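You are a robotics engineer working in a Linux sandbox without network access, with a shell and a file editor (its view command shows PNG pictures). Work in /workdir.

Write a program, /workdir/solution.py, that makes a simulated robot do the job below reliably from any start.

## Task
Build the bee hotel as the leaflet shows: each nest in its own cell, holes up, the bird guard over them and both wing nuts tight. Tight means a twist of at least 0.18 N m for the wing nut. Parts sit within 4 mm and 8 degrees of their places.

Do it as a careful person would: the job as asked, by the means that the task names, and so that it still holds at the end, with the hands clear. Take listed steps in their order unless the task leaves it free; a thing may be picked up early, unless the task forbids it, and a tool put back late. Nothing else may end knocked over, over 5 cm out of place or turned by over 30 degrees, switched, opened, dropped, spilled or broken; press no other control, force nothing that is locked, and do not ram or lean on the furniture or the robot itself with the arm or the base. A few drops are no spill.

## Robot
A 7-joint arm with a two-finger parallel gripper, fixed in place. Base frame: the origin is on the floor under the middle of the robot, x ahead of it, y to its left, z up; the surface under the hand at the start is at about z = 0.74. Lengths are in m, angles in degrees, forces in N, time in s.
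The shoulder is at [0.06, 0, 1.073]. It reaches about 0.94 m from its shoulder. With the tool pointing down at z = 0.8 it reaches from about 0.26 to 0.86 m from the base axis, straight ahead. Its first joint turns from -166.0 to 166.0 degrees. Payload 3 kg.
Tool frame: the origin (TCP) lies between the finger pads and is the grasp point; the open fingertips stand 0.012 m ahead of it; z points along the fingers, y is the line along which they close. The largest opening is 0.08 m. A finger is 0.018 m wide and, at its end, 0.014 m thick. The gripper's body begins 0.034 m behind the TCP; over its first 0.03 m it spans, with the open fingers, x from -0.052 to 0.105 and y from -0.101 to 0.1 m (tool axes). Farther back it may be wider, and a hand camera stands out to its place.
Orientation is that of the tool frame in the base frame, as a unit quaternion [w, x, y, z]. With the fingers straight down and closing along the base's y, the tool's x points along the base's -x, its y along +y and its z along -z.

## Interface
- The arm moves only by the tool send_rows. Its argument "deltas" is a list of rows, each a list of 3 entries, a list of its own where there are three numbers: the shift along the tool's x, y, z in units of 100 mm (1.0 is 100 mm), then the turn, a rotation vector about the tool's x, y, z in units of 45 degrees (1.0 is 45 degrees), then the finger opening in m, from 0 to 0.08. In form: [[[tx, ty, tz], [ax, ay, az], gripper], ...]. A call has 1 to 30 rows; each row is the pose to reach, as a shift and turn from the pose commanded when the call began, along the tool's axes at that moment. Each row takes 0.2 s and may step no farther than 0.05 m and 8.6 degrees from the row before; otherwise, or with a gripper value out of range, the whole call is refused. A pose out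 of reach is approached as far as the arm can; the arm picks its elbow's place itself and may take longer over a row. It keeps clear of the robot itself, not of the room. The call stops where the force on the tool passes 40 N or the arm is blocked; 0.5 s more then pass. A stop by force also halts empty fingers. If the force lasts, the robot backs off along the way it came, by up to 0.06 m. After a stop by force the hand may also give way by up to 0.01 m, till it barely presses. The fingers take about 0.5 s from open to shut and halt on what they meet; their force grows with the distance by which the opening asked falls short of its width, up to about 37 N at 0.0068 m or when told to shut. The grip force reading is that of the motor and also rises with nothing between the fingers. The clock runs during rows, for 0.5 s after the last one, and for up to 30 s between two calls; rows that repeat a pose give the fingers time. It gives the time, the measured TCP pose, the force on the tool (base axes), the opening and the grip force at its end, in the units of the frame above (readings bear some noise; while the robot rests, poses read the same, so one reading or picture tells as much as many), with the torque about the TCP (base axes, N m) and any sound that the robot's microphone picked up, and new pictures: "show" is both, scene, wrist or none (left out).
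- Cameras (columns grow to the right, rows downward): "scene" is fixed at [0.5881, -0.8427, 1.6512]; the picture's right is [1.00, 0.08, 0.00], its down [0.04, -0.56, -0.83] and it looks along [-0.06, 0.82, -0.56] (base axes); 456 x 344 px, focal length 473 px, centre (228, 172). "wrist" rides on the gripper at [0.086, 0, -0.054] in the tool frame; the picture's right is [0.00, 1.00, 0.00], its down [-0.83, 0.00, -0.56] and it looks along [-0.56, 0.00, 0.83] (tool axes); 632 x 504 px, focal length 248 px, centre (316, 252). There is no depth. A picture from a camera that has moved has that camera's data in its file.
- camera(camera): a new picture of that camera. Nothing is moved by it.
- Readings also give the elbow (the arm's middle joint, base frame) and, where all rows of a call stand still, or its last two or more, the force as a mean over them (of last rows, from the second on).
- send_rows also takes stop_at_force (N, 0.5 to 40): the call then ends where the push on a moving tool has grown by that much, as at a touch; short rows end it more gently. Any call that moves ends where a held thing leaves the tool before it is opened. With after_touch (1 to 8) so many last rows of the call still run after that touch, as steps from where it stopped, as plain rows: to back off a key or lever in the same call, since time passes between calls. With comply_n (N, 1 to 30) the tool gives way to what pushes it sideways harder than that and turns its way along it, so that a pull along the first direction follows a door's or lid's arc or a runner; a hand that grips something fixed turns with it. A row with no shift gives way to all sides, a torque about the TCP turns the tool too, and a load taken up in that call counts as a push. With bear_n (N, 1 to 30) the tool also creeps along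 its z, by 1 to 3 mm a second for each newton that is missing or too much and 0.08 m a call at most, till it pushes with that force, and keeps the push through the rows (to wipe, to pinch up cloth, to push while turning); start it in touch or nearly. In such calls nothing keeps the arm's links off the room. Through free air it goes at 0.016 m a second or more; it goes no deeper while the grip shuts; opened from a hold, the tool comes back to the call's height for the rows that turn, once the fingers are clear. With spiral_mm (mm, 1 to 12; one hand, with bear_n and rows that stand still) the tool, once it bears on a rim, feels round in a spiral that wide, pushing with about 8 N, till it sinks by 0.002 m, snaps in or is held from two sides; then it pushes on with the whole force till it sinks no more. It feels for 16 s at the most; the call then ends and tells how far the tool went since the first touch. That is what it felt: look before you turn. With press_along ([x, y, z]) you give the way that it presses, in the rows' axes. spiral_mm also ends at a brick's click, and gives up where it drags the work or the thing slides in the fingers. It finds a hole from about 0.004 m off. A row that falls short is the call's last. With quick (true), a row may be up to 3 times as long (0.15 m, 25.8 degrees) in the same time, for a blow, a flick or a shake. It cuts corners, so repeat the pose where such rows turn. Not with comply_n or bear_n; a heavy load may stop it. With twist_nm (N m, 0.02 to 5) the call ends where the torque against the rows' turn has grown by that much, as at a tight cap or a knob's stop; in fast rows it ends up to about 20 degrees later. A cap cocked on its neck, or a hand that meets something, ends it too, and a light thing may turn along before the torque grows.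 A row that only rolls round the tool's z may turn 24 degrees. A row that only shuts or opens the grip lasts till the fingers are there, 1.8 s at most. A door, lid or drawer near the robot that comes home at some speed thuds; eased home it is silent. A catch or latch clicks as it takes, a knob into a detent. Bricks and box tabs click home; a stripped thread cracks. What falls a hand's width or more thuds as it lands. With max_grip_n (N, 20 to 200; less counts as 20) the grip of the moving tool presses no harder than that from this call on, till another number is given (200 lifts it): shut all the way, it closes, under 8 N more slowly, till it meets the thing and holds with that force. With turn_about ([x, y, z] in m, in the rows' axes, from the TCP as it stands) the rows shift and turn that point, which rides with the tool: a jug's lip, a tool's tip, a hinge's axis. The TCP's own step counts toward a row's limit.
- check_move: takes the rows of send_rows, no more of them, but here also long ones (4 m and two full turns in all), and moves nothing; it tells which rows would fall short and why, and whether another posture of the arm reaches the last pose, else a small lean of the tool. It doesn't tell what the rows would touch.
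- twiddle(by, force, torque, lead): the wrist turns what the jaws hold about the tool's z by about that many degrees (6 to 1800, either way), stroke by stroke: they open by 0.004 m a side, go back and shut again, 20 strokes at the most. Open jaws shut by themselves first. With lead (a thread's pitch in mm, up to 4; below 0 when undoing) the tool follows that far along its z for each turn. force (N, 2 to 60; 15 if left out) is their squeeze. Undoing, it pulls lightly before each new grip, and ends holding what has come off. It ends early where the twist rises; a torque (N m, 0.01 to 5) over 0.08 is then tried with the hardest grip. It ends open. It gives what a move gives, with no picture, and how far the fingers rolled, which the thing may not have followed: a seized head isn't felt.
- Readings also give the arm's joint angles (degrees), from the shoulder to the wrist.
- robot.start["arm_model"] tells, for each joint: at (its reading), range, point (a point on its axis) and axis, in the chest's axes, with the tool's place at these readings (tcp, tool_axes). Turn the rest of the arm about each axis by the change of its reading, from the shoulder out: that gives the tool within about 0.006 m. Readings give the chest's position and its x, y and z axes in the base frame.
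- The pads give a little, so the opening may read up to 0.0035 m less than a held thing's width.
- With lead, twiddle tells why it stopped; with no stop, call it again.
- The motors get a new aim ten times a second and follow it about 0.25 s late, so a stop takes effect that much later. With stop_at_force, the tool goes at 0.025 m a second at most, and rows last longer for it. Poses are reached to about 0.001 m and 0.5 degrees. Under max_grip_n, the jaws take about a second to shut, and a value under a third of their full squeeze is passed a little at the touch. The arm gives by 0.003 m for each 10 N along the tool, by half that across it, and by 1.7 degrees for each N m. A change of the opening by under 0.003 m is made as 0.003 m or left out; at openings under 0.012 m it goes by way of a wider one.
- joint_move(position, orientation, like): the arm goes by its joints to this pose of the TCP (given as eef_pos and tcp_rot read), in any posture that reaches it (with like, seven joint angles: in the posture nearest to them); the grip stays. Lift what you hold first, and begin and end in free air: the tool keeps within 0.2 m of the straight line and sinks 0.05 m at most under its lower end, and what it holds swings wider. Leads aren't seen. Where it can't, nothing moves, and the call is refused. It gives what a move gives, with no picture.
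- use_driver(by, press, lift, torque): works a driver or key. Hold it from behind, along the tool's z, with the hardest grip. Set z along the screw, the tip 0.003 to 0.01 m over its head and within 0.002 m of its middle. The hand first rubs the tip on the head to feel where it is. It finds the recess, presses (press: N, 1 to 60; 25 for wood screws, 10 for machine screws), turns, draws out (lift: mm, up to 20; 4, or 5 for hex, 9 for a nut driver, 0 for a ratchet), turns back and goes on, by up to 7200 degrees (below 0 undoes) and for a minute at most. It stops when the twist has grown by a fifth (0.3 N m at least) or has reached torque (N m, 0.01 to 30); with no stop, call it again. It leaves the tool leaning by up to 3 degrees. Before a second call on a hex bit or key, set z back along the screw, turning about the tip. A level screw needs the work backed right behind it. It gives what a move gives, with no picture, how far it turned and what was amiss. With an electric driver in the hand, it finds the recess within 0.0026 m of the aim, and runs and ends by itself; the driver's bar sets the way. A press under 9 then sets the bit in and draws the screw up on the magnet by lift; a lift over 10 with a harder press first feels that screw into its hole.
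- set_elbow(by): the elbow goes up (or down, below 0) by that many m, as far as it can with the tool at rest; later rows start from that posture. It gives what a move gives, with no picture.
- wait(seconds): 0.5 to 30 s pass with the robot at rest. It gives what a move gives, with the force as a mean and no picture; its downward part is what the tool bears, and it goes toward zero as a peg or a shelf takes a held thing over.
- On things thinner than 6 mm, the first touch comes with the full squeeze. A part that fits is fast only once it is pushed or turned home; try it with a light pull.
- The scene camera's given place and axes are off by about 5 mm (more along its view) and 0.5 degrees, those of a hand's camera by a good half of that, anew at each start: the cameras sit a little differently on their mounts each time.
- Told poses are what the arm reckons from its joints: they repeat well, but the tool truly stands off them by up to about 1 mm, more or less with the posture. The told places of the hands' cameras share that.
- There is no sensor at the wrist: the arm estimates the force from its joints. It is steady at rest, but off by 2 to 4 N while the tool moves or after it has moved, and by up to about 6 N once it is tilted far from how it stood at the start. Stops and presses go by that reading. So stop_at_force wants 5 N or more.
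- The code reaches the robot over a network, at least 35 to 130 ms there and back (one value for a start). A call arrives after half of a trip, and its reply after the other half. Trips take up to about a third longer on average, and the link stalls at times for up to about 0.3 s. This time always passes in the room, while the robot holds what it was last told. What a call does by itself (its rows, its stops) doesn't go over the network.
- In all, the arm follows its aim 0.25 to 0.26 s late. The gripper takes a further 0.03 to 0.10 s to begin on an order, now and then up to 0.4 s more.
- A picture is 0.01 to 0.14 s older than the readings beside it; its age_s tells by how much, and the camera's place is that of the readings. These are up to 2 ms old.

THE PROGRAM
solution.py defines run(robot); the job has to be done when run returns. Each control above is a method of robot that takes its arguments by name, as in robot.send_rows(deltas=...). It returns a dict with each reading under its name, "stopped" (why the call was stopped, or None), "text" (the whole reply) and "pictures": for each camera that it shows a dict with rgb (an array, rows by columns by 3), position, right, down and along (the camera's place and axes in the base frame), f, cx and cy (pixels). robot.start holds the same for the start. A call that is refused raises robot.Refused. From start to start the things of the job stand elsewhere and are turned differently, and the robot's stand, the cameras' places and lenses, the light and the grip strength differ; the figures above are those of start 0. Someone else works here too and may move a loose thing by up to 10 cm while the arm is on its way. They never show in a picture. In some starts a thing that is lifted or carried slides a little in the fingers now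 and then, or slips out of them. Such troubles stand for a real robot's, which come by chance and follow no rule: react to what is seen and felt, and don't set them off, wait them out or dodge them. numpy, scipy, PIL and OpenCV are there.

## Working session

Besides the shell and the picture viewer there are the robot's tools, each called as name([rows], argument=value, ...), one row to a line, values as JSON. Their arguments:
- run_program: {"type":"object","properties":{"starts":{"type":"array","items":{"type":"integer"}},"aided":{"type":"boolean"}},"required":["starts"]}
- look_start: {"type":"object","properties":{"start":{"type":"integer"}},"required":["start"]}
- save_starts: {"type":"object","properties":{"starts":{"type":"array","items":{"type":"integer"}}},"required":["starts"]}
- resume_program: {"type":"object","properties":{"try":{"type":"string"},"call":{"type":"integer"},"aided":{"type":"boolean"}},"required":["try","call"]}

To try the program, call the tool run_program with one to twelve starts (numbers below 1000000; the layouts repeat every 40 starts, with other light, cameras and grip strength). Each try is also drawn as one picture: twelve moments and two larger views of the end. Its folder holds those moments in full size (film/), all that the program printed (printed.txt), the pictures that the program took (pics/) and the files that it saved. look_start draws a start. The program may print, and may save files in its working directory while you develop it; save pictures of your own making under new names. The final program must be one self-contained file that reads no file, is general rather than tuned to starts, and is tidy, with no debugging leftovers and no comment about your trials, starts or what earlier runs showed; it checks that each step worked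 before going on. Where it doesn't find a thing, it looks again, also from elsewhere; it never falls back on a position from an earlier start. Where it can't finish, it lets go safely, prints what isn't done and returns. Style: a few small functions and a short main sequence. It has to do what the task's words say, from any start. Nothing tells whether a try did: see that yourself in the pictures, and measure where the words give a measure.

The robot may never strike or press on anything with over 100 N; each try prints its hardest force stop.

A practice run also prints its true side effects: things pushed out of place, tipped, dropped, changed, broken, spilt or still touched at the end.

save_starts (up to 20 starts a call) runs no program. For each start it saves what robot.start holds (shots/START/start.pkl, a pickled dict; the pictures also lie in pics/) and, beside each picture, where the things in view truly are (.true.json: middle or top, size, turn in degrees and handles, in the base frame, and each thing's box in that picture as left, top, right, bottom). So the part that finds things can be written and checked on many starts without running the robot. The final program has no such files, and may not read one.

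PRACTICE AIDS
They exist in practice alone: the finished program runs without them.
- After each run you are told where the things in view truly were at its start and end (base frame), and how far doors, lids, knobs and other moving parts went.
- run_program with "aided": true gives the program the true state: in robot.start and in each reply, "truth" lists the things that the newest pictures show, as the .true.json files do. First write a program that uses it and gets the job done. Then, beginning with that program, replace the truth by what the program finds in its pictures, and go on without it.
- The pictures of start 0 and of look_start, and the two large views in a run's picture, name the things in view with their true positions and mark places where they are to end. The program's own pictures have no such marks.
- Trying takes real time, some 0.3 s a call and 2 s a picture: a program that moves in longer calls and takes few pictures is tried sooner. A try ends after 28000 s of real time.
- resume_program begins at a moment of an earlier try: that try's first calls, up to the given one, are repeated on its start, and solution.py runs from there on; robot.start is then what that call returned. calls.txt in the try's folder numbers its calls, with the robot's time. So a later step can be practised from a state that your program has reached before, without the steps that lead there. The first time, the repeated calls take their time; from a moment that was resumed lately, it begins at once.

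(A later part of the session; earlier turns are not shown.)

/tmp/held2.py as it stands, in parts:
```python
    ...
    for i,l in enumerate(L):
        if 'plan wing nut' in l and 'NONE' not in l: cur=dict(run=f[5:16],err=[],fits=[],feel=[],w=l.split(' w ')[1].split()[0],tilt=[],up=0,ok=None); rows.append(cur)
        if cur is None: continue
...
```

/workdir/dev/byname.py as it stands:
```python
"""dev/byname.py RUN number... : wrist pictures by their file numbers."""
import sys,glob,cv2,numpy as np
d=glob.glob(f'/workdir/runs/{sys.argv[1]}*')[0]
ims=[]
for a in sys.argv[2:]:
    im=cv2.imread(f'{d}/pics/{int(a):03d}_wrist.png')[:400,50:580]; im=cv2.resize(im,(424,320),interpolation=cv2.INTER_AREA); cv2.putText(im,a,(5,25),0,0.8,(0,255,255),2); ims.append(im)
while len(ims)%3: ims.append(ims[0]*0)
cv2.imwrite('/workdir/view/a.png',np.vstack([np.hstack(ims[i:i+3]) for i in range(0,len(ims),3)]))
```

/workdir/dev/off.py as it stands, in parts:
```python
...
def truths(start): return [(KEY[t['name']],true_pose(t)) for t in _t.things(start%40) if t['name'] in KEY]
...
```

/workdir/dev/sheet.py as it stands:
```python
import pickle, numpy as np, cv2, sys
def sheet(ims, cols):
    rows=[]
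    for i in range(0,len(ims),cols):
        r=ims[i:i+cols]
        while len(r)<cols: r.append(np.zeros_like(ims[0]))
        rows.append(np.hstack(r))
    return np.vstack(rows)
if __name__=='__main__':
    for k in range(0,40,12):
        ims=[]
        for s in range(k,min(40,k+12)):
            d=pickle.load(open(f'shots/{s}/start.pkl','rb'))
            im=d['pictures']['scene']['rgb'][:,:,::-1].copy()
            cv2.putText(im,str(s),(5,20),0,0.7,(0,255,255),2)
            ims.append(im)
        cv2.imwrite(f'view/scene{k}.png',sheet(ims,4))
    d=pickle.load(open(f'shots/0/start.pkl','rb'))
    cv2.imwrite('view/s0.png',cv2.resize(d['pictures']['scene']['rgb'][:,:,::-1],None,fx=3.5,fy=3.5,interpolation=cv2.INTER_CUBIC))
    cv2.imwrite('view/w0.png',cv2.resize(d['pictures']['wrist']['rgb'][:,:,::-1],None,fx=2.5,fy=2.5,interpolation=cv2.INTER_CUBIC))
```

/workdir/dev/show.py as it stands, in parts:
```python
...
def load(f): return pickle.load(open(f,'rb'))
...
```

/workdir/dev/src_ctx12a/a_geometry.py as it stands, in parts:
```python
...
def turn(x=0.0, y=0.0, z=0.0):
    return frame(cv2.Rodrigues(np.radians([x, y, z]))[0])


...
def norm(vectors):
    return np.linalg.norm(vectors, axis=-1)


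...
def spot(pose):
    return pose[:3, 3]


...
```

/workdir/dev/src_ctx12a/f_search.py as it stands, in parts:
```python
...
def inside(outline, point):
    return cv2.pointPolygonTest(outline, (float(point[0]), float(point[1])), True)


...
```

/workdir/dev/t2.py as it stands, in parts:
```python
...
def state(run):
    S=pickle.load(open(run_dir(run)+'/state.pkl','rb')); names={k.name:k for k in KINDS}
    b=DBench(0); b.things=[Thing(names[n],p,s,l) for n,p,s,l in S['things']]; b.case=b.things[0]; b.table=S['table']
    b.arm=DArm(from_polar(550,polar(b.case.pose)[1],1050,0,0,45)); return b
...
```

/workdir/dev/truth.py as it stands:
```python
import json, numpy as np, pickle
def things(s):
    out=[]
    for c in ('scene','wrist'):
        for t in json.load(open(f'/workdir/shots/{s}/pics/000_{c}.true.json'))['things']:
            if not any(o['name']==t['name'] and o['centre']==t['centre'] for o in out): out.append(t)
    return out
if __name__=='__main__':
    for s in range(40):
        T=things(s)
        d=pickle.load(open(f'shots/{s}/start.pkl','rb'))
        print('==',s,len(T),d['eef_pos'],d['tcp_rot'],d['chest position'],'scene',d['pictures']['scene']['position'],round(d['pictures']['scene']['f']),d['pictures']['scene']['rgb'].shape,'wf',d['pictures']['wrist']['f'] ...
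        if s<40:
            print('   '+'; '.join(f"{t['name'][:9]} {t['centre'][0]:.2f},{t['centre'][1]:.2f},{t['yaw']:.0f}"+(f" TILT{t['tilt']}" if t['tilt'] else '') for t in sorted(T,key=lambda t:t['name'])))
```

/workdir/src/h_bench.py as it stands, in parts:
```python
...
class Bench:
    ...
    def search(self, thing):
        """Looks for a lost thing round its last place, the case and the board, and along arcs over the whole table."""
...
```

```bash
cd /workdir; sed -i "s/if 'plan wing nut' in l and 'NONE' not in l:/if 'plan wing nut' in l and ' w ' in l:/" /tmp/held2.py; python /tmp/held2.py | cut -c1-230
```

```text
128
prior 128 mean [ 0.2  0.1 -0.9] sd [0.8 0.5 0.7] los -0.77 0.85 perp -0.56 0.59
after fit 128 mean [ 0.8  0.1 -1.2] sd [0.9 0.5 0.6] los -1.38 1.03 perp -0.44 0.44
2nd feel left [3.  4.  4.7 5.5 6.4 6.9 7. ]
026_start14 [[0.25, -0.29, -0.88], [0.31, -0.61, -0.31]] [1.0] ['T0.0'] === build_in wing nut True t=668.5 
026_start14 [[-0.16, 0.14, 0.15], [0.84, -0.58, -0.65]] [0.0] ['T0.0'] === build_in wing nut True t=875.0 
028_start22 [[-1.34, -0.25, -0.83], [-1.24, -0.13, -0.61]] [0.0] ['T0.0'] === build_in wing nut True t=439.3 
028_start22 [[-0.83, 0.08, -0.52], [-1.2, 0.12, -0.1]] [0.0] ['T0.0'] === build_in wing nut True t=592.5 
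028_start23 [[-0.14, -0.05, -0.74], [2.52, -0.01, -2.68]] [0.0] ['T0.0'] === build_in wing nut True t=541.7 
028_start23 [[0.26, 0.44, -0.71], [0.74, -0.34, -1.56]] [1.0] ['T0.0'] === build_in wing nut True t=713.0 
028_start24 [[-0.69, 0.47, -0.55], [-0.75, 0.58, -0.09]] [0.0] ['T0.0'] === build_in wing nut True t=624.8 
028_start24 [[-0.3, 0.92, -0.6], [-0.95, 0.86, -0.14]] [0.0] ['F-0.4'] === build_in wing nut True t=789.4 
028_start25 [[0.88, 0.76, -1.12], [4.06, 0.51, -2.87], [3.73, 0.56, -2.88]] [0.0] ['T0.0'] === build_in wing nut True t=499.2 
028_start25 [[1.39, 0.71, -1.99], [1.97, 0.86, -1.46]] [0.0] ['T0.0'] === build_in wing nut True t=707.0 
028_start26 [[0.29, 0.31, -1.19], [0.95, -0.05, -1.26], [1.53, -0.45, -1.42]] [0.0] ['T0.0'] === build_in wing nut True t=538.9 
028_start26 [[-0.32, -0.21, -0.4], [0.89, -0.36, -1.48]] [0.0] ['T0.0'] === build_in wing nut True t=702.9 
028_start27 [[0.6, 0.01, -0.73], [-0.02, 0.38, -0.57]] [0.0] ['T0.0'] === build_in wing nut True t=479.9 
028_start27 [[0.18, 0.36, -2.07], [1.07, 0.4, -0.98]] [0.0] ['T0.0'] === build_in wing nut True t=638.8 
028_start28 [[0.03, 0.48, -1.14], [1.8, 0.26, -2.01]] [0.0] ['T0.0'] === build_in wing nut True t=477.1 
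028_start28 [[-0.18, 0.61, 0.36], [-0.52, 0.62, -0.21]] [0.0] ['T0.0'] === build_in wing nut True t=637.0 
028_start29 [[1.15, 0.39, 0.61], [0.76, 0.14, -0.64]] [0.0] ['F-0.6'] === build_in wing nut True t=657.4 
030_start30 [[-0.62, 0.43, -1.24], [0.2, 0.65, -1.56]] [0.0] ['T0.0'] === build_in wing nut True t=488.9 
030_start30 [[-0.04, 0.29, 0.07], [2.27, 0.67, -2.45]] [1.0] ['F2.8'] === build_in wing nut True t=671.3 
030_start32 [[-0.44, 0.14, 0.66], [0.54, -0.4, -1.23]] [0.0] ['T0.0'] === build_in wing nut True t=492.8 
030_start32 [[-0.19, -0.3, -1.4], [1.15, -0.51, -0.81]] [0.0] ['T0.0'] === build_in wing nut True t=663.9 
030_start34 [[0.02, -0.13, -1.35], [0.34, -0.37, -0.5], [0.29, -0.02, -0.88]] [0.0] ['F2.8'] === build_in wing nut True t=510.5 
030_start34 [[0.04, -0.03, -0.47], [0.08, -0.27, -0.64]] [0.0] ['T0.0'] === build_in wing nut True t=674.1 
030_start36 [[0.71, -0.77, -1.03], [0.56, -1.11, -0.56]] [0.0] ['T0.0'] === build_in wing nut True t=530.7 
030_start36 [[-1.05, -1.04, 0.58], [-1.05, -0.93, -0.53]] [0.0] ['T0.0'] === build_in wing nut True t=697.3 
030_start37 [[1.37, -0.07, -1.67], [0.96, 0.05, -1.77]] [0.0] ['T0.0'] === build_in wing nut True t=502.6 
030_start37 [[0.47, -0.36, -1.1], [1.3, -0.02, -1.63], [1.27, 0.45, -1.05]] [0.0] ['T0.0'] === build_in wing nut True t=682.2 
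030_start39 [[-0.07, -0.11, -1.18], [0.23, 0.87, -0.85]] [0.0] ['T0.0'] === build_in wing nut True t=475.9 
030_start39 [[-1.09, 0.38, -1.41], [0.01, 0.2, -0.52]] [0.0] ['T0.0'] === build_in wing nut True t=641.1 
030_start66 [[-0.42, -0.12, -0.71], [0.9, 0.15, -0.57], [0.37, 0.14, -1.09]] [0.0] ['T0.0'] === build_in wing nut True t=493.1 
030_start66 [[0.44, 0.23, -1.03], [0.62, 0.33, -1.18]] [0.0] ['T0.0'] === build_in wing nut True t=663.9 
032_start1/ [[0.24, -0.26, 1.09], [-0.49, -0.19, -0.49]] [0.0] ['T0.0'] === build_in wing nut True t=554.6 
032_start1/ [[0.03, 0.25, -0.45], [0.46, 0.04, -0.96]] [0.0] ['T0.0'] === build_in wing nut True t=718.4 
032_start11 [[1.11, -0.37, -0.58], [1.25, -0.27, -1.75]] [0.0] ['T0.0'] === build_in wing nut True t=483.9 
032_start11 [[0.54, -0.51, -1.15], [0.88, -0.86, -0.94]] [1.0] ['T0.0'] === build_in wing nut True t=671.6 
032_start16 [[0.49, -0.72, -1.79], [0.75, 0.14, -1.9]] [1.0] ['T0.0'] === build_in wing nut True t=464.3 
032_start16 [[0.36, -0.84, -1.36], [1.03, 0.15, -1.01]] [0.0] ['T0.0'] === build_in wing nut True t=625.1 
032_start3/ [[-0.82, 0.12, -0.46], [-0.71, 0.2, -1.13]] [0.0] ['T0.0'] === build_in wing nut True t=466.4 
032_start3/ [[-0.82, -0.17, -1.2], [-0.19, -0.27, -1.07]] [0.0] ['T0.0'] === build_in wing nut True t=630.5 
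032_start38 [[0.74, 0.58, -1.4], [0.4, -0.04, -1.66]] [0.0] ['T0.0'] === build_in wing nut True t=485.4 
032_start38 [[0.92, -0.12, -1.33], [1.11, 0.25, -1.45]] [0.0] ['T0.0'] === build_in wing nut True t=699.5 
032_start5/ [[-0.41, -0.23, -0.99], [0.48, -0.31, -0.58]] [0.0] ['T0.0'] === build_in wing nut True t=470.5 
032_start5/ [[0.5, -0.22, -1.08], [0.68, 0.09, -0.8]] [0.0] ['T0.0'] === build_in wing nut True t=629.0 
033_start12 [[0.45, 0.67, -0.33], [0.91, -0.07, -0.7]] [1.0] ['T0.0'] === build_in wing nut True t=468.2 
033_start12 [[-0.29, 0.25, -0.7], [2.55, 0.49, -2.05]] [0.0] ['T0.0'] === build_in wing nut True t=653.5 
033_start40 [[0.89, -0.13, -1.39], [1.55, 0.16, -1.31]] [1.0] ['T0.0'] === build_in wing nut True t=435.9 
033_start40 [[0.98, 0.26, -2.03], [1.36, 0.18, -1.82]] [0.0] ['T0.0'] === build_in wing nut True t=596.2 
033_start42 [[1.02, 0.83, -2.41], [1.24, 1.09, -2.07]] [1.0] ['T0.0'] === build_in wing nut True t=450.9 
033_start42 [[0.86, 0.23, -1.65], [1.34, 0.02, -1.81]] [0.0] ['T0.0'] === build_in wing nut True t=607.3 
033_start43 [[0.84, 0.1, -1.27], [1.32, -0.05, -1.08]] [0.0] ['T0.0'] === build_in wing nut True t=444.4 
033_start43 [[0.76, -0.37, -0.86], [1.17, 0.13, -0.68]] [0.0] ['T0.0'] === build_in wing nut True t=607.0 
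033_start46 [[0.78, -0.05, -1.46], [-0.05, 0.03, -0.81]] [0.0] ['T0.0'] === build_in wing nut True t=431.3 
033_start47 [[0.78, 0.91, -0.51], [-0.08, 0.65, -0.56]] [0.0] ['F-0.8'] === build_in wing nut True t=617.0 
033_start47 [[-0.48, 0.93, -0.06], [-0.09, 0.36, -0.08]] [0.0] ['T0.0'] === build_in wing nut True t=781.6 
033_start48 [[0.64, -0.16, -1.99], [1.0, 0.01, -2.15]] [0.0] ['T0.0'] === build_in wing nut True t=457.2 
033_start48 [[-0.41, -0.31, -1.85], [0.66, 0.27, -1.1], [0.82, -0.25, -1.67]] [0.0] ['T0.0'] === build_in wing nut True t=663.6 
033_start9/ [[0.9, 0.83, -0.95], [2.92, -0.05, -1.34]] [0.0] ['T0.0'] === build_in wing nut True t=487.9 
033_start9/ [[0.76, -0.02, -0.92], [1.23, 0.68, -0.68]] [0.0] ['T0.0'] === build_in wing nut True t=665.9 
036_start40 [[1.22, -0.15, -2.14], [1.89, -0.02, -1.4]] [1.0] ['T0.0', 'F5.3'] === build_in wing nut True t=444.0 
036_start46 [[-0.72, -0.04, -0.32], [1.56, 0.21, -2.23]] [0.0] ['T0.0', 'F4.6'] === build_in wing nut True t=467.7 
036_start46 [[1.14, -0.25, -2.17], [1.96, -0.16, -1.95]] [0.0] ['T0.0', 'F5.4'] === build_in wing nut True t=637.8 
036_start51 [[0.79, -0.13, -0.69], [2.87, -0.42, -2.7], [2.78, -0.37, -1.94]] [0.0] ['T0.0', 'F3.9'] === build_in wing nut True t=597.4 
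036_start54 [[-0.34, -0.28, -1.53], [1.95, -0.52, -2.83]] [0.0] ['T0.0', 'F4.4'] === build_in wing nut True t=771.1 
043_start57 [[0.25, -0.54, -1.61], [1.3, -0.14, -1.51], [2.18, -0.5, -1.57]] [0.0] ['T0.0', 'F5.8'] === build_in wing nut True t=445.3 
043_start58 [[-1.1, -0.33, -1.53], [-0.71, -0.18, -1.02]] [0.0] ['F-0.9', 'F7.0'] === build_in wing nut True t=870.6 
043_start61 [[-1.33, 0.22, -1.19], [-0.42, -0.18, -1.5]] [0.0] ['F1.9', 'F3.0'] === build_in wing nut True t=474.9 
043_start63 [[1.08, 0.44, -2.11], [1.01, -0.15, -1.06], [2.67, -0.2, -2.19]] [0.0] ['T0.0', 'F4.1'] === build_in wing nut True t=635.1 
043_start65 [[0.93, -1.1, -2.15], [1.36, -0.45, -1.22]] [0.0] ['T0.0', 'F5.1'] === build_in wing nut True t=444.2 
044_start68 [[1.32, 0.77, -0.53], [2.22, 1.07, -1.54]] [0.0] ['T0.0', 'F5.3'] === build_in wing nut True t=890.9 
044_start70 [[-0.43, -0.15, 0.06], [2.69, -0.13, -2.49]] [0.0] ['T0.0', 'F4.1'] === build_in wing nut True t=622.4 
047_start50 [[0.02, 0.27, 0.07], [0.66, -0.56, -1.0], [-0.15, -0.96, -0.57]] [0.0] ['F4.2', 'F6.5']  TROUBLE in build_in : the wing nut is
047_start73 [[-0.65, -0.17, 0.69], [1.28, 0.48, -2.57]] [0.0] ['T0.0', 'F5.2'] === build_in wing nut True t=615.9 
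047_start73 [[0.44, 0.47, -2.34], [0.77, 0.38, -1.6]] [0.0] ['T0.0', 'F5.4'] === build_in wing nut True t=779.6 
048_start77 [[-0.68, 0.17, -0.83], [0.45, 0.22, -0.91], [2.77, 0.03, -3.17]] [0.0] ['F2.8', 'F3.3', 'F3.2', 'T0.0', 'F4.1'] === build_in wing nut True t=498.9 (2.
048_start79 [[-1.3, 0.2, -0.28], [2.05, 0.81, -2.07], [2.71, 0.4, -2.76]] [0.0] ['F3.4', 'F3.5', 'T0.0', 'F5.7'] === build_in wing nut True t=720.5 
050_start23 [[1.91, 0.24, -1.77], [1.93, 0.52, -2.59]] [0.0] ['T0.0', 'F5.0'] === build_in wing nut True t=857.3 
051_start25 [[2.3, 0.9, -1.22], [1.94, 0.47, -1.38]] [0.0] ['T0.0', 'F4.8'] === build_in wing nut True t=502.4 
051_start25 [[1.35, 0.19, -0.77], [1.14, 0.6, -1.63], [1.88, 0.26, -2.32]] [0.0] ['T0.0', 'F4.5'] === build_in wing nut True t=850.4 
051_start6/ [[-0.32, -0.12, -0.21], [0.15, -0.17, 0.2]] [0.0] ['F-0.6', 'F7.0'] === build_in wing nut True t=297.1 
```

```bash
cd /workdir; python dev/byname.py 056_start103 171 173 175 183 185 192 194 196 206 208 211 215 217 219 222; cp view/a.png view/b.png; python - <<'E'
import cv2,numpy as np
L=[219,234,236,239,241,243,245,248,250,256,258,265,267,269,276,278,283,285,287,298,300,302,307,310,312,315,323,325,332,335,338,341,352,355,357,361,364,366,370,385]
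ims=[]
for a in L:
    im=cv2.imread(f'runs/056_start101/pics/{a:03d}_wrist.png')[:420,40:590]; im=cv2.resize(im,(262,200),interpolation=cv2.INTER_AREA); cv2.putText(im,str(a),(5,20),0,0.6,(0,255,255),2); ims.append(im)
cv2.imwrite('view/a.png',np.vstack([np.hstack(ims[i:i+5]) for i in range(0,40,5)]))
E
```

```text
(no output)
```

View /workdir/view/b.png

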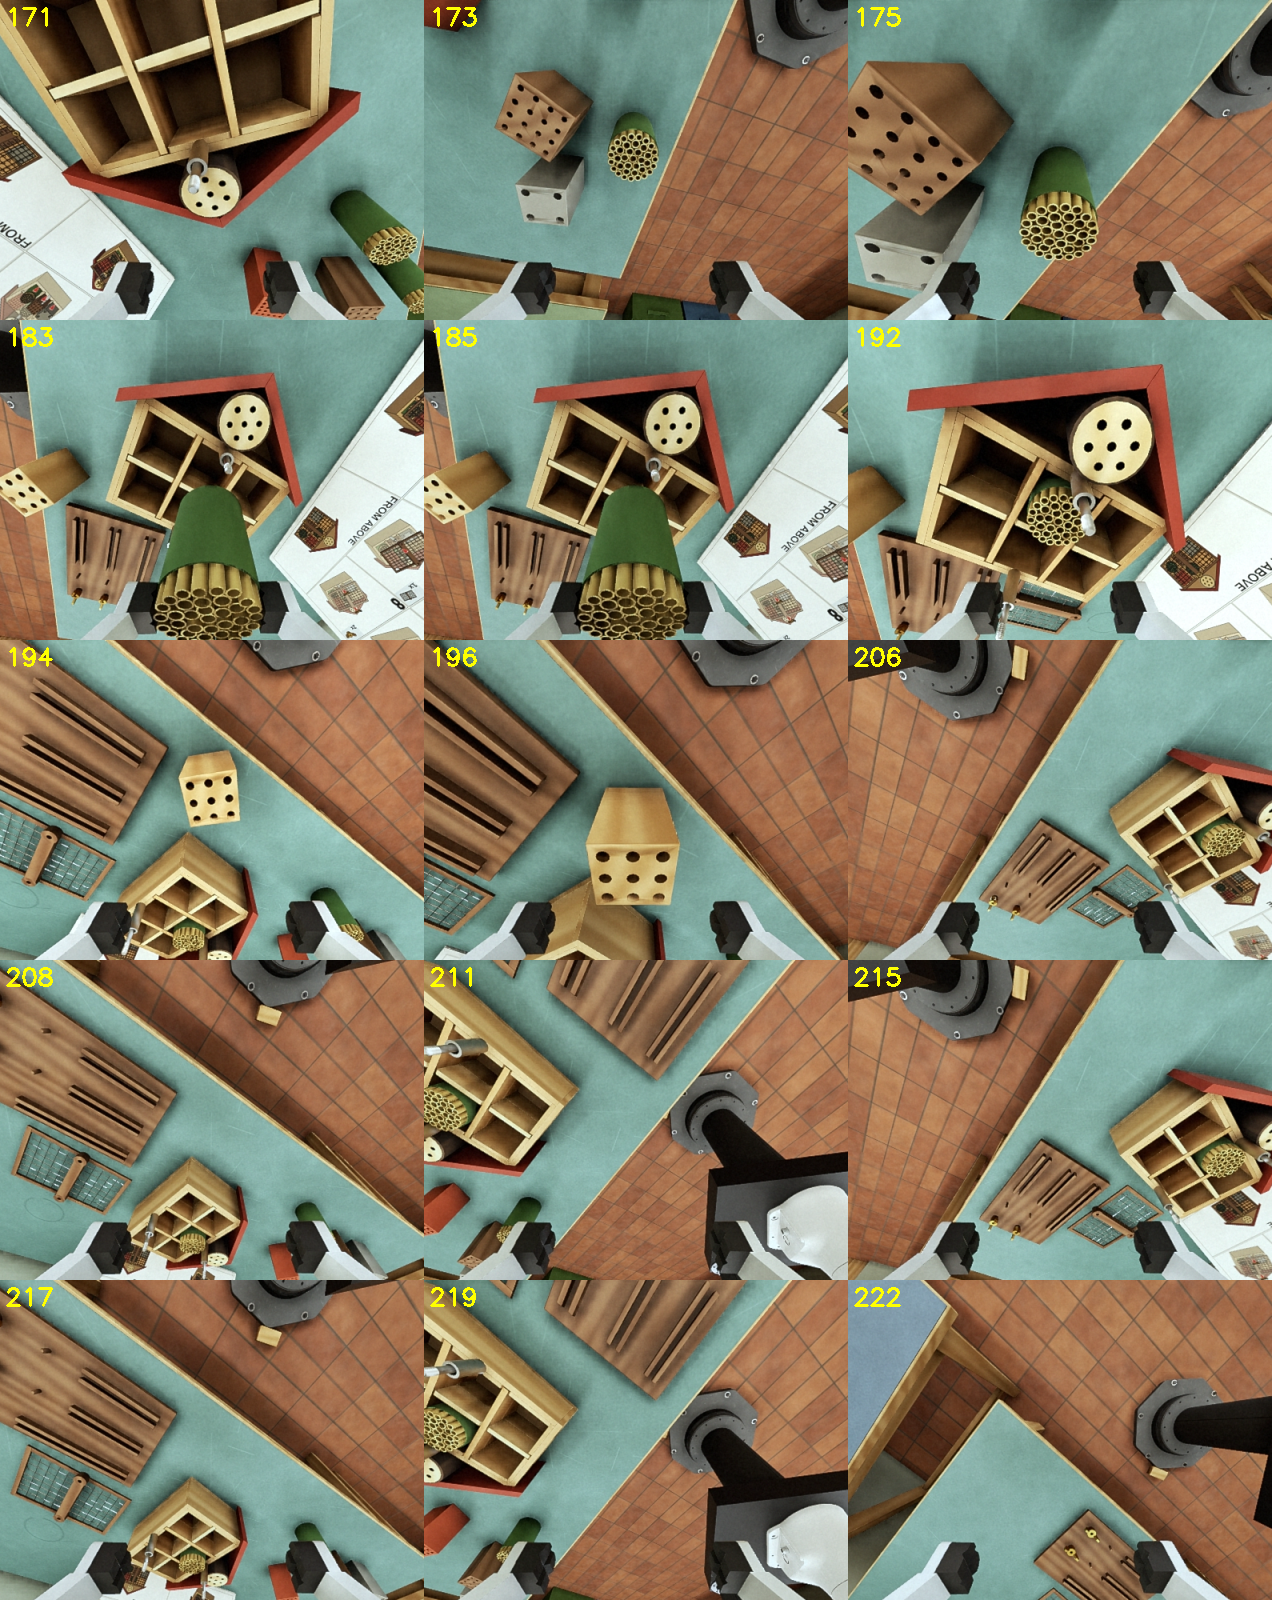

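View /workdir/view/a.png

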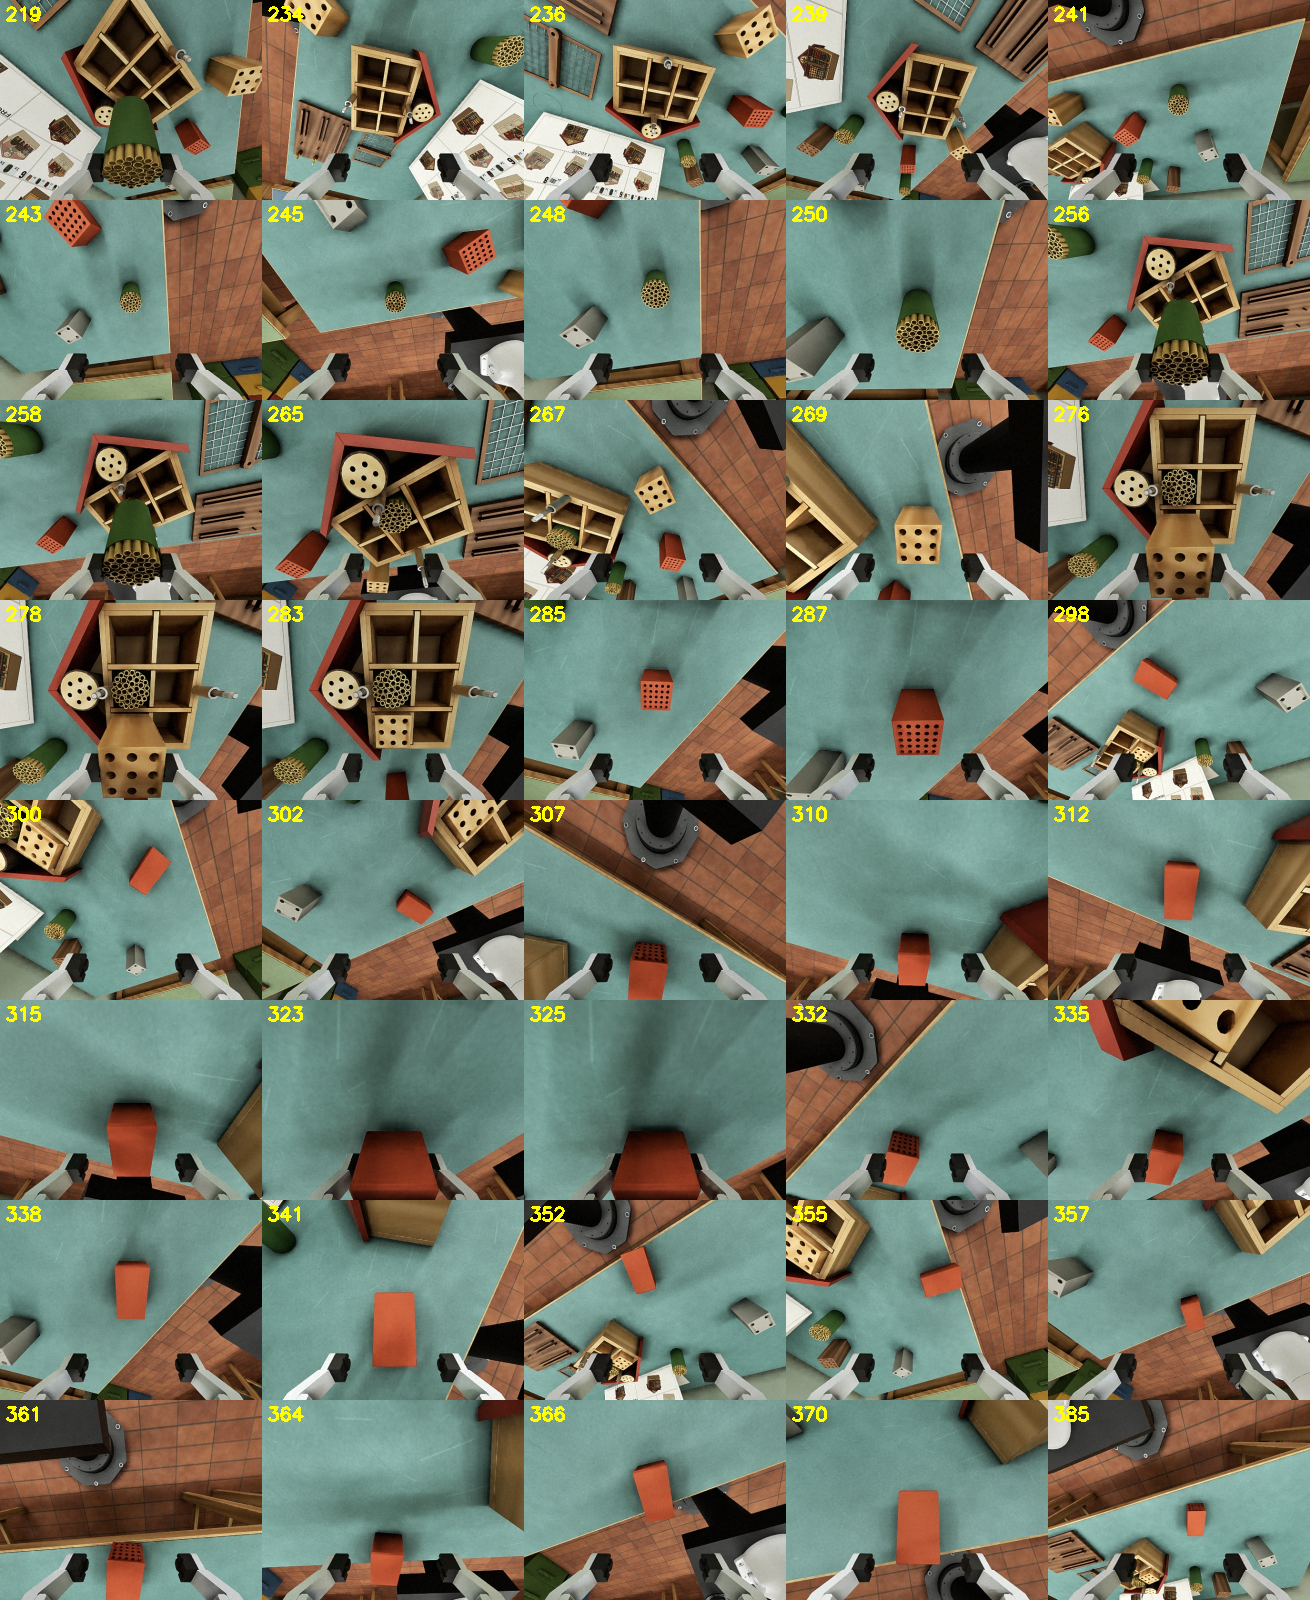

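```bash
cd /workdir; grep -h -B6 -A12 "left the tool" runs/043_start6[0-3]/log.txt | cut -c1-260 | head -50; sed -n 1,77p src/g_plan.py; sed -n 125,217p src/g_plan.py; grep -n "def inside" -A6 src/*.py
```

```text
# ---------------------------------------------------------------- planning

ASKEW = [turn(x=roll, z=yaw) for roll, yaw in product((0, -6, 6, -10, 10), (0, -12, 12, -22, 22))]


class Obstacles:
    """The skin points of some things, and the room that they and the table leave."""

    def __init__(self, things):
        self.points = np.vstack([np.zeros((1, 3)), *(thing.skin for thing in things)])

    def clearance(self, shape, pose):
        local, corners = apply(inverse(pose), self.points), np.vstack(shape.corners)
        near = ((local > corners.min(0) - 30) & (local < corners.max(0) + 30)).all(1)
        return shape.gaps(local[near]).min(initial=30)

    def room(self, shape, pose):
        return min(self.clearance(shape, pose), lowest(shape, pose) - TABLE)

    def room_for_arm(self, hand, opening):
        links = posture(hand)[1]
        axis = np.vstack([beads(a, b, 50) for a, b in zip(links, links[1:])])
        arm = min(cdist(axis, self.points[::7]).min(), axis[:, 2].min() - TABLE) - 65
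        return min(arm, self.room(hand_shape(round(opening)), hand))

    def open_above(self, hand, opening):
        return all(self.clearance(hand_shape(round(opening)), raised(hand, by)) > 1 for by in range(20, 121, 20))


def lowest(shape, pose):
    return apply(pose, np.vstack(shape.corners))[:, 2].min()


def support(point, things):
    """The height of the table, or of the board or the guard where one of them lies under a point."""
    column = np.array([(*point[:2], TABLE + z) for z in np.arange(0, 28, 0.5)])
    within = [thing.shape.gaps(apply(inverse(thing.pose), column)) < 0.1 for thing in things if thing.kind in (BOARD, GUARD)]
    return max([TABLE, *(z for inner in within for z in column[inner, 2])])


def raised(pose, by):
    return shift(z=by) @ pose


def can_rise(hand, height, leeway=0):
    return all(strain(raised(hand, by)) < leeway for by in range(0, height + 1, 35))


def awkwardness(hand):
    return lean(hand) + abs(polar(hand)[5] - 45) / 15 + max(strain(hand) + 12, 0)


def picks(thing, others, daring=False):
    """The ways to reach a thing without touching anything, best first: their costs, the hand's pose on the
    thing before and after the fingers have squared it up, and the width between the fingers.
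    Daring ways may come askew, take a spare grasp and stretch the arm."""
    kind, obstacles, options = thing.kind, Obstacles(others), []
    floor = max(TABLE, lowest(thing.shape, thing.pose)) + (4.5 if kind is GUARD else 1.5)
    ways, skews = ([*kind.grasps, *kind.spare_grasps], ASKEW) if daring else (kind.grasps, [np.eye(4)])
    for twin, (grasp, width), skew in product(kind.twins, ways, skews):
        hand = thing.pose @ twin @ grasp @ skew
        if lean(hand) > 53 or abs(hand[2, 1]) > kind.most_slope:
            continue
        if sum(norm(six_of(inverse(earlier) @ hand)) < 14 for earlier in thing.tries) > 1 or not can_rise(hand, 105, 4 * daring):
            continue
        for rise in max(0, floor - lowest(hand_shape(width + 12), hand)) + np.array([0, 1.5]):
            on_pads = (abs(rise * hand[2, :3]) < (7.5, 1.6, 10)).all()
            room = obstacles.room_for_arm(raised(hand, rise), width + 12) if on_pads else -np.inf
            if room > 1.2 and obstacles.open_above(raised(hand, rise), width + 12):
                reach = inverse(thing.pose) @ raised(hand, rise)
                cost = awkwardness(hand) + 5 * max(9 - room, 0) + 50 * abs(hand[2, 1]) + 2 * norm(six_of(skew))
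                options.append((cost, reach, inverse(twin) @ reach @ inverse(skew), width))
            if not -0.5 < room <= 1.2:
                break
    return sorted(options, key=lambda option: option[0])


def cradles(things):
    """Poses of a nut that lies in a groove of the board, where it can't roll onto one wing."""
    return [board.pose @ standing(x, y, 35.3, yaw) @ turn(x=90) @ shift(z=-11) for board in things if board.kind is BOARD
            for y, x, yaw in product((-120, -62, 0), (-60, -10), (90, 270))]


def goals_aside(thing, others, table):
    """Poses to set a thing aside in: upright, or a step nearer to being stood up, or else just as it lies."""
    kind, obstacles, places = thing.kind, Obstacles(others), free_places(thing, others, table)

    def clear_poses(attitudes, yaws):
        poses = [place @ turn(z=yaw) @ shift(*-apply(attitude, kind.shape.middle)[:2]) @ attitude
                 for attitude, place, yaw in product(attitudes, places, yaws)]
        return [pose for pose in poses if obstacles.room(kind.shape, raised(pose, 10)) > 9]

    nearer = clear_poses([np.eye(4), *kind.slants], range(0, 360 // len(kind.twins), 45))
    for goal in nearer:
        settled = Thing(kind, standing(*spot(goal)[:2], TABLE, bearing(goal[:3, 0])))
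        if (thing.fallen or apart(goal, thing.pose) > 70) and picks(settled, others):
            yield goal
    attitudes = [*kind.perches, *(rest.attitude for rest in kind.rests[1:])]
    yaws = np.array([0, 180, 30, 210, -30, 150]) + 180 * (kind in NESTS)
    goals = cradles(others) if kind is NUT else clear_poses(attitudes, yaws)
    goals = [goal for goal in goals if apart(goal, thing.pose) > 60 or norm(six_of(inverse(goal) @ thing.pose)[3:5]) > 20]
    for _ in range(2 if thing.fallen else 0):
        targets, nearer = nearer, []
        for goal in goals:
            if plan(Thing(kind, goal), targets, others):
                nearer.append(goal)
                yield goal
    if apart(places[0], thing.pose) > 100:
        yield from clear_poses([raised(thing.pose, -lowest(kind.shape, thing.pose))], range(0, 360, 45))


def plan_aside(thing, others, table):
    return (plan(thing, goals_aside(thing, others, table), others)
            or plan(thing, goals_aside(thing, others, table), others, daring=True))


def plan_drag(thing, others, table):
    """The shut hand's pose on top of a thing and the shift that drags it to where it can be picked; or None."""
    obstacles, fixed = Obstacles(others), [other for other in others if other.seat is not None or not other.kind.grasps]

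    def clear(hand):
        return obstacles.room_for_arm(hand, 0) > 3 and can_rise(hand, 105, 4)

    crest = thing.skin[thing.skin[:, 2] > thing.skin[:, 2].max() - 1]
    places = [crest.mean(0), *(0.3 * crest.mean(0) + 0.7 * crest[np.argmax(crest @ heading(way))] for way in range(0, 360, 90))]
    hands = [shift(*place) @ pointing(yaw, pitch) @ shift(9 * np.sign(pitch), 0, -12)
             for place, pitch, yaw in product(places, (0, -15, 15, -30, 30, -45, 45), range(0, 360, 15))]
    hands = [hand for hand in hands if clear(hand) and obstacles.open_above(hand, 0)]
    nearest = min(others, key=lambda other: other.shape.gaps(apply(inverse(other.pose), [thing.middle]))[0])
    needed = min(obstacles.room(thing.shape, raised(thing.pose, 4)), 3) - 2
    for length, way in product((30, 60, 90, 130, 170, 220, 280), bearing(nearest.pose[:3, 0]) + np.arange(0, 360, 22.5)):
        steps = [shift(*(by * heading(way))) for by in range(0, length + 1, 10)]
        moved = Thing(thing.kind, steps[-1] @ thing.pose)
        if hands and all(obstacles.room(thing.shape, raised(step @ thing.pose, 4)) > needed for step in steps):
            for hand in hands if inside(table, moved.middle) > 40 and picks(moved, fixed) else []:
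                if all(clear(step @ hand) for step in steps[::-1]):
                    return hand, spot(steps[-1])
    return None


def viewpoint(target, distance, spin, things):
    """A hand pose near the given spin from which the camera has a clear look at a point."""
    obstacles, ray = Obstacles(things), unit(CAMERA[:3, :3] @ (0, -0.2, 1))
    options = product(range(-90, 181, 30), (0, 15, -20, -40), (distance, distance + 70, distance + 140))
    options = sorted(options, key=lambda option: abs(option[0] - spin) + 3 * abs(option[1]) + option[2])
    for blockers, (yaw, pitch, far) in product((things, []), options):
        axes = pointing(bearing(target - SHOULDER) + yaw, pitch)
        hand = shift(*(target - apply(axes, spot(CAMERA) + far * ray))) @ axes
        eye = spot(hand @ CAMERA)
        hidden = any(t.shape.hides(apply(inverse(t.pose), [target]), apply(inverse(t.pose), eye), -1)[0]
                     for t in blockers if t.skin[:, 2].max() > target[2] + 10 and t.kind is not CASE)
        if not hidden and strain(hand) < 0 and obstacles.room_for_arm(hand, OPEN) > 20:
            return hand
    return None


def detours(start, goal, cruise):
    """Ever wider ways from one pose to another: straight, over the top, and round near the shoulder."""
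    if apart(start, goal) < 150:
        yield [goal]
    for height in cruise + np.array([0, 30, 60, 120, 180]):
        yield [*(raised(pose, max(height - pose[2, 3], 0)) for pose in (start, goal)), goal]
    for height, radius, leaning in ((cruise + 30, 740, 0), (cruise + 90, 700, 0), (cruise + 30, 800, 1),
                                    (cruise + 120, 620, 1), (1130, 520, 0), (1130, 520, 1)):
        ends = [raised(pose, np.clip(height - pose[2, 3], 0, 90)) for pose in (start, goal)]
        tops = [from_polar(min(r, radius), azimuth, max(z, height), leaning * lean_x, leaning * lean_y, np.clip(spin, -45, 135))
                for r, azimuth, z, lean_x, lean_y, spin in map(polar, ends)]
        yield [ends[0], *tops, ends[1], goal]


src/f_search.py:147:def inside(outline, point):
src/f_search.py-148-    return cv2.pointPolygonTest(outline, (float(point[0]), float(point[1])), True)
src/f_search.py-149-
src/f_search.py-150-
src/f_search.py-151-def find(kind, views, known, table, centre, radius, riders=()):
src/f_search.py-152-    """The most convincing thing of a kind, besides the known ones, that the views show near a place.
src/f_search.py-153-    The riders are the parts that are built into it."""
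```

```bash
cd /workdir; grep -l "left the tool" runs/*/log.txt | wc -l; f=$(grep -l "left the tool" runs/04[34]*/log.txt | sed -n 2p); echo $f; grep -h -B5 -A8 "left the tool" $f | cut -c1-330 | head -24; ls $(dirname $f)
cat > /tmp/edge.py <<'E'
exec(open('/workdir/dev/off.py').read())
import collections
D=collections.defaultdict(list)
for d in sorted(glob.glob('/workdir/runs/0[34]*')):
    if not os.path.exists(d+'/state.pkl') or not os.path.exists(d+'/truth.pkl'): continue
    st=pickle.load(open(d+'/state.pkl','rb')); s=int(d.split('start')[1])%40
    if st['table'] is None or s in D['seen']: continue
    D['seen'].append(s)
    for n,p in truths(s):
        D[n].append(inside(st['table'],spot(p)))
print(len(D.pop('seen')))
for n,v in D.items(): print(n,np.percentile(v,[0,10,25,50,75]).round(0))
E
python /tmp/edge.py
```

```text
46
runs/043_start50/log.txt
[29]    fit long divider  0.88 [-1.46  0.68  0.01  1.03  0.01 -0.13] [29]
[29]    fit long divider  0.73 [ 0.03 -0.01 -0.   -0.    0.    0.03] [29, 27]
[29]    fit long divider  0.78 [ 0.44  0.59 -1.37  0.98 -0.36  0.06] [29, 27]
[31]   feel True left [0. 0. 0.] 
[32]   grip 0 gap 5.9 f 29.2 
[33]   CALL send_rows {} | eef_pos: [0.6097, 0.304, 0.8938] ; ft_force: [0.5, -1.3, 0.0] ; opening: 0.0 ; j: [12.6, 27.6, 17.4, 109.3, -11.2, 44.9, -98.9] ; stopped in row 3: the held thing left the tool;  is now the measured one
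[33]  TROUBLE in build_in : a part slipped out of the fingers
[34]   grip 0 gap 0.0 f 22.7 
[35]   grip 8.0 gap 8.1 f 0.0 
[39]    TRUE off long divider [ -0.07   0.39 -75.75] at [0.64, 0.274, 0.79] tilt 0
[39]    TRUE off short divider [-86.    -8.47   1.67] at [0.578, 0.25, 0.79] tilt 0
[41]    TRUE off long divider [ -0.07   0.39 -75.75] at [0.64, 0.274, 0.79] tilt 0
[41]    TRUE off short divider [-86.    -8.47   1.67] at [0.578, 0.25, 0.79] tilt 0
[43]    TRUE off long divider [ -0.07   0.39 -75.75] at [0.64, 0.274, 0.79] tilt 0
--
[105]    fit long divider  0.81 [ 0.53 -0.57  0.   -0.   -0.    0.1 ] [105]
[105]    fit long divider  0.79 [-0.6   0.04  0.   -0.    0.   -0.01] [105, 103]
[105]    fit long divider  0.85 [-1.78 -0.16  2.47 -0.32  0.42  0.04] [105, 103]
[107]   feel True left [0. 0. 0.] 
[108]   grip 0 gap 5.9 f 29.2 
[109]   CALL send_rows {} | eef_pos: [0.6083, 0.306, 0.8964] ; ft_force: [-0.7, -0.9, -0.5] ; opening: 0.0 ; j: [24.1, 26.6, 5.5, 108.5, -4.1, 46.3, -103.1] ; stopped in row 4: the held thing left the tool;  is now the measured one
[109]  TROUBLE in build_in : a part slipped out of the fingers
[110]   grip 0 gap 0.0 f 22.9 
[111]   grip 8.0 gap 8.1 f 0.2 
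calls.txt
film
film.png
fits.pkl
joints.pkl
log.txt
pics
printed.txt
solution.py
state.pkl
truth.pkl
40
case [114. 194. 212. 236. 269.]
long [161. 166. 171. 177. 185.]
short [ 40.  49.  58.  98. 115.]
spacer [  2.  36.  96. 230. 297.]
pale [ 30.  45.  59. 126. 241.]
reed [ 10.  50.  65. 123. 200.]
red [ 45.  61. 106. 199. 258.]
grey [ 73.  98. 135. 232. 277.]
brown [ 47.  91. 148. 252. 281.]
log [ 20.  47.  79. 142. 216.]
guard [237. 287. 302. 314. 328.]
nut [ 38.  50.  60.  99. 118.]
```

```bash
cd /workdir; cat > /tmp/slips.py <<'E'
exec(open('/workdir/dev/off.py').read())
def nums(s): return [float(x) for x in re.findall(r'-?\d+\.?\d*(?:e-?\d+)?',s)]
seen=set()
for f in sorted(glob.glob('/workdir/runs/0[2-5]*/log.txt')):
    d=os.path.dirname(f)
    if not os.path.exists(d+'/truth.pkl') or not os.path.exists(d+'/joints.pkl'): continue
    T=pickle.load(open(d+'/truth.pkl','rb')); J=pickle.load(open(d+'/joints.pkl','rb')); st=pickle.load(open(d+'/state.pkl','rb'))
    L=open(f).read().split('\n'); name=None
    for i,l in enumerate(L):
        m=re.search(r' plan ([a-z ]+) \[(.*?)\]',l)
        if m: name,pol=m.group(1),nums(m.group(2))
        if ' grip 0 gap' in l: gn=int(l[1:l.index(']')])
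        if 'left the tool' in l and name and T:
            n=int(l[1:l.index(']')]); p=1000*np.array(nums(l.split('eef_pos:')[1].split(']')[0])); g=1000*np.array(next(j[3] for j in J if j[0]==gn))
            before=[x for k in sorted(T) if k<n for x in T[k] if x['name']==name]
            if not before: continue
            b=min(before[-6:],key=lambda x:norm(1000*np.array(x['centre'][:2])-g[:2]))
            olds=[np.array(x['centre']) for k in sorted(T) if k<n for x in T[k] if x['name']==name and norm(np.array(x['centre'])-b['centre'])>0.02]
            after=[x for k in sorted(T) if n<k<n+30 for x in T[k] if x['name']==name and all(norm(np.array(x['centre'])-o)>0.004 for o in olds[-8:])]
            if not after: print(d[-12:],name,'no truth'); continue
            a=after[0]; mv=1000*np.array(a['centre'][:2])-p[:2]; yaw=pol[1]+pol[5]
            key=(d.split('start')[1],name,round(p[2]/10))
            if key in seen: continue
            seen.add(key)
            loc=turn(z=-yaw)[:2,:2]@mv
            print(f"{d.split('/')[-1]:13s}{name[:12]:13s} up {p[2]-g[2]:4.0f} out {norm(p[:2]-g[:2]):4.0f} edge {inside(st['table'],p):4.0f} moved {norm(mv):4.0f} (along x {loc[0]:4.0f} y {loc[1]:4.0f}) lean {norm(pol[3:5]):3.0f} z {a['centre'][2]:.3f} tilt {a['tilt']}")
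E
python /tmp/slips.py | sort -k2,2 | cut -c1-140
```

```text
033_start9   bird guard    up  156 out    1 edge  331 moved    6 (along x    5 y   -2) lean   0 z 0.748 tilt 0
046_start2   bird guard    up   40 out    1 edge  281 moved    3 (along x    1 y   -2) lean   0 z 0.748 tilt 0
032_start9   long divider  up  157 out    1 edge  182 moved   44 (along x  -43 y    4) lean   0 z 0.770 tilt 90
054_start7   spacer        up   42 out    0 edge  266 moved    1 (along x    0 y    1) lean   0 z 0.759 tilt 0
054_start7   spacer        up  131 out   93 edge  275 moved   73 (along x   59 y  -43) lean   0 z 0.750 tilt 90
033_start47  bird guard    up   39 out    0 edge  324 moved   20 (along x   20 y   -0) lean   0 z 0.748 tilt 0
044_start50  bird guard    up  170 out   63 edge  295 moved   68 (along x  -36 y  -57) lean   0 z 0.756 tilt 7
030_start32  brown nest b  up  132 out   93 edge  306 moved   29 (along x   17 y  -23) lean   0 z 0.785 tilt 0
032_start38  brown nest b  up  144 out  148 edge  265 moved   59 (along x   40 y   44) lean   0 z 0.785 tilt 0
044_start68  brown nest b  up   39 out    1 edge  107 moved   89 (along x  -36 y  -81) lean   0 z 0.765 tilt 90
044_start68  brown nest b  up  168 out    1 edge  147 moved   63 (along x   -3 y  -63) lean   0 z 0.765 tilt 90
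044_start71  brown nest b  up   39 out    0 edge  331 moved   75 (along x   74 y   15) lean   0 z 0.765 tilt 90
030_start34  grey nest bl  up   38 out    0 edge  135 moved    1 (along x    0 y   -1) lean   0 z 0.785 tilt 0
044_start69  grey nest bl  up   77 out   43 edge  100 moved   31 (along x   30 y    1) lean   0 z 0.765 tilt 90
044_start69  grey nest bl  up  110 out  123 edge  221 moved  133 (along x    3 y  133) lean   0 z 0.765 tilt 90
047_start49  grey nest bl  up   39 out    1 edge  171 moved   68 (along x   68 y    0) lean   0 z 0.765 tilt 90
030_start34  long divider  up   51 out    1 edge  168 moved   44 (along x  -44 y    4) lean   0 z 0.790 tilt 8
043_start50  long divider  up   75 out    1 edge  180 moved   43 (along x  -43 y   -0) lean   0 z 0.790 tilt 0
043_start50  long divider  up   80 out    1 edge  181 moved   47 (along x  -47 y    1) lean   3 z 0.790 tilt 0
036_start50  nest log      up  165 out    1 edge   76 moved  102 (along x   91 y  -46) lean   0 z 0.765 tilt 90
036_start51  nest log      up  123 out  162 edge  131 moved  143 (along x   88 y  113) lean   0 z 0.765 tilt 90
037_start58  nest log      up   51 out    1 edge  240 moved   85 (along x   20 y  -82) lean   0 z 0.765 tilt 90
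043_start49  nest log      up  113 out   11 edge  312 moved   80 (along x   47 y  -65) lean   0 z 0.765 tilt 90
036_start50  pale nest bl  up  109 out  169 edge  287 moved  193 (along x  192 y  -19) lean   0 z 0.765 tilt 90
043_start49  pale nest bl  up  110 out   19 edge  102 moved   59 (along x   55 y   23) lean   0 z 0.765 tilt 90
044_start69  pale nest bl  up  149 out    1 edge  132 moved  115 (along x   91 y  -70) lean   0 z 0.765 tilt 90
048_start82  pale nest bl  up  169 out    1 edge   98 moved   82 (along x  -77 y   30) lean   0 z 0.765 tilt 90
036_start54  red nest blo  up   38 out    1 edge  286 moved   11 (along x    5 y    9) lean   0 z 0.785 tilt 0
043_start58  red nest blo  up  109 out  145 edge  147 moved   56 (along x    7 y   56) lean   0 z 0.785 tilt 0
047_start73  red nest blo  up  110 out   79 edge  105 moved   16 (along x    7 y  -14) lean  20 z 0.765 tilt 90
047_start73  red nest blo  up  110 out  143 edge  182 moved   48 (along x   37 y  -30) lean   0 z 0.765 tilt 90
048_start81  red nest blo  up   39 out    1 edge  221 moved   69 (along x   69 y    1) lean  15 z 0.765 tilt 90
030_start36  reed bundle   up   39 out    0 edge   55 moved   63 (along x   33 y   54) lean   0 z 0.764 tilt 89
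033_start47  reed bundle   up  110 out    4 edge  268 moved  103 (along x   17 y -102) lean   0 z 0.764 tilt 90
036_start46  reed bundle   up   38 out    0 edge  195 moved    2 (along x   -0 y   -2) lean   0 z 0.785 tilt 0
047_start74  reed bundle   up   40 out    0 edge  237 moved    0 (along x   -0 y   -0) lean   0 z 0.785 tilt 0
048_start82  reed bundle   up  148 out  129 edge  234 moved  148 (along x  148 y  -10) lean   0 z 0.764 tilt 91
030_start38  short divide  up   51 out    0 edge  123 moved   17 (along x  -16 y   -4) lean   0 z 0.790 tilt 8
031_start24  short divide  up   52 out    0 edge   68 moved   14 (along x   14 y    0) lean   0 z 0.790 tilt 0
043_start58  short divide  up   50 out    1 edge   49 moved   13 (along x  -13 y   -1) lean   0 z 0.790 tilt 0
044_start69  short divide  up   51 out    0 edge  101 moved   15 (along x   15 y   -0) lean   0 z 0.790 tilt 0
044_start71  short divide  up   51 out    0 edge  120 moved   14 (along x  -14 y   -1) lean   0 z 0.790 tilt 0
047_start73  short divide  up   52 out    0 edge   47 moved   13 (along x   13 y   -0) lean   0 z 0.790 tilt 0
047_start77  short divide  up   51 out    0 edge  113 moved    5 (along x    3 y   -4) lean   0 z 0.790 tilt 8
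043_start58  spacer        up  133 out  123 edge  140 moved   34 (along x  -31 y  -12) lean  30 z 0.746 tilt 90
043_start58  spacer        up  142 out  292 edge  218 moved  112 (along x  101 y  -47) lean   0 z 0.746 tilt 90
044_start49  spacer        up  113 out  101 edge  173 moved   57 (along x  -49 y  -29) lean   0 z 0.786 tilt 0
048_start84  spacer        up  150 out  283 edge  197 moved   79 (along x  -36 y  -70) lean   0 z 0.761 tilt 90
050_start12  spacer        up  170 out  195 edge  175 moved   76 (along x  -15 y   75) lean  30 z 0.759 tilt 90
032_start38  wing nut      up  122 out  249 edge  264 moved   55 (along x  -51 y   21) lean   0 z 0.751 tilt 0
036_start51  wing nut      up   93 out   21 edge  112 moved   21 (along x  -17 y   13) lean   0 z 0.772 tilt 0
036_start51  wing nut      up  150 out  259 edge  176 moved   44 (along x   42 y  -12) lean   0 z 0.778 tilt 0
037_start58  wing nut      up  166 out  303 edge  145 moved   41 (along x   41 y   -5) lean   0 z 0.764 tilt 0
044_start69  wing nut      up  126 out  349 edge  322 moved   34 (along x   28 y  -20) lean   0 z 0.751 tilt 0
047_start50  wing nut      up   39 out    1 edge   97 moved   37 (along x   -0 y   37) lean   0 z 0.748 tilt 123
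047_start50  wing nut      up   45 out    1 edge   59 moved   26 (along x  -25 y    6) lean  22 z 0.765 tilt 81
047_start50  wing nut      up  116 out   26 edge  117 moved   97 (along x   20 y   95) lean   0 z 0.748 tilt 123
050_start23  wing nut      up   26 out    1 edge   94 moved    8 (along x   -7 y   -2) lean  15 z 0.751 tilt 0
```

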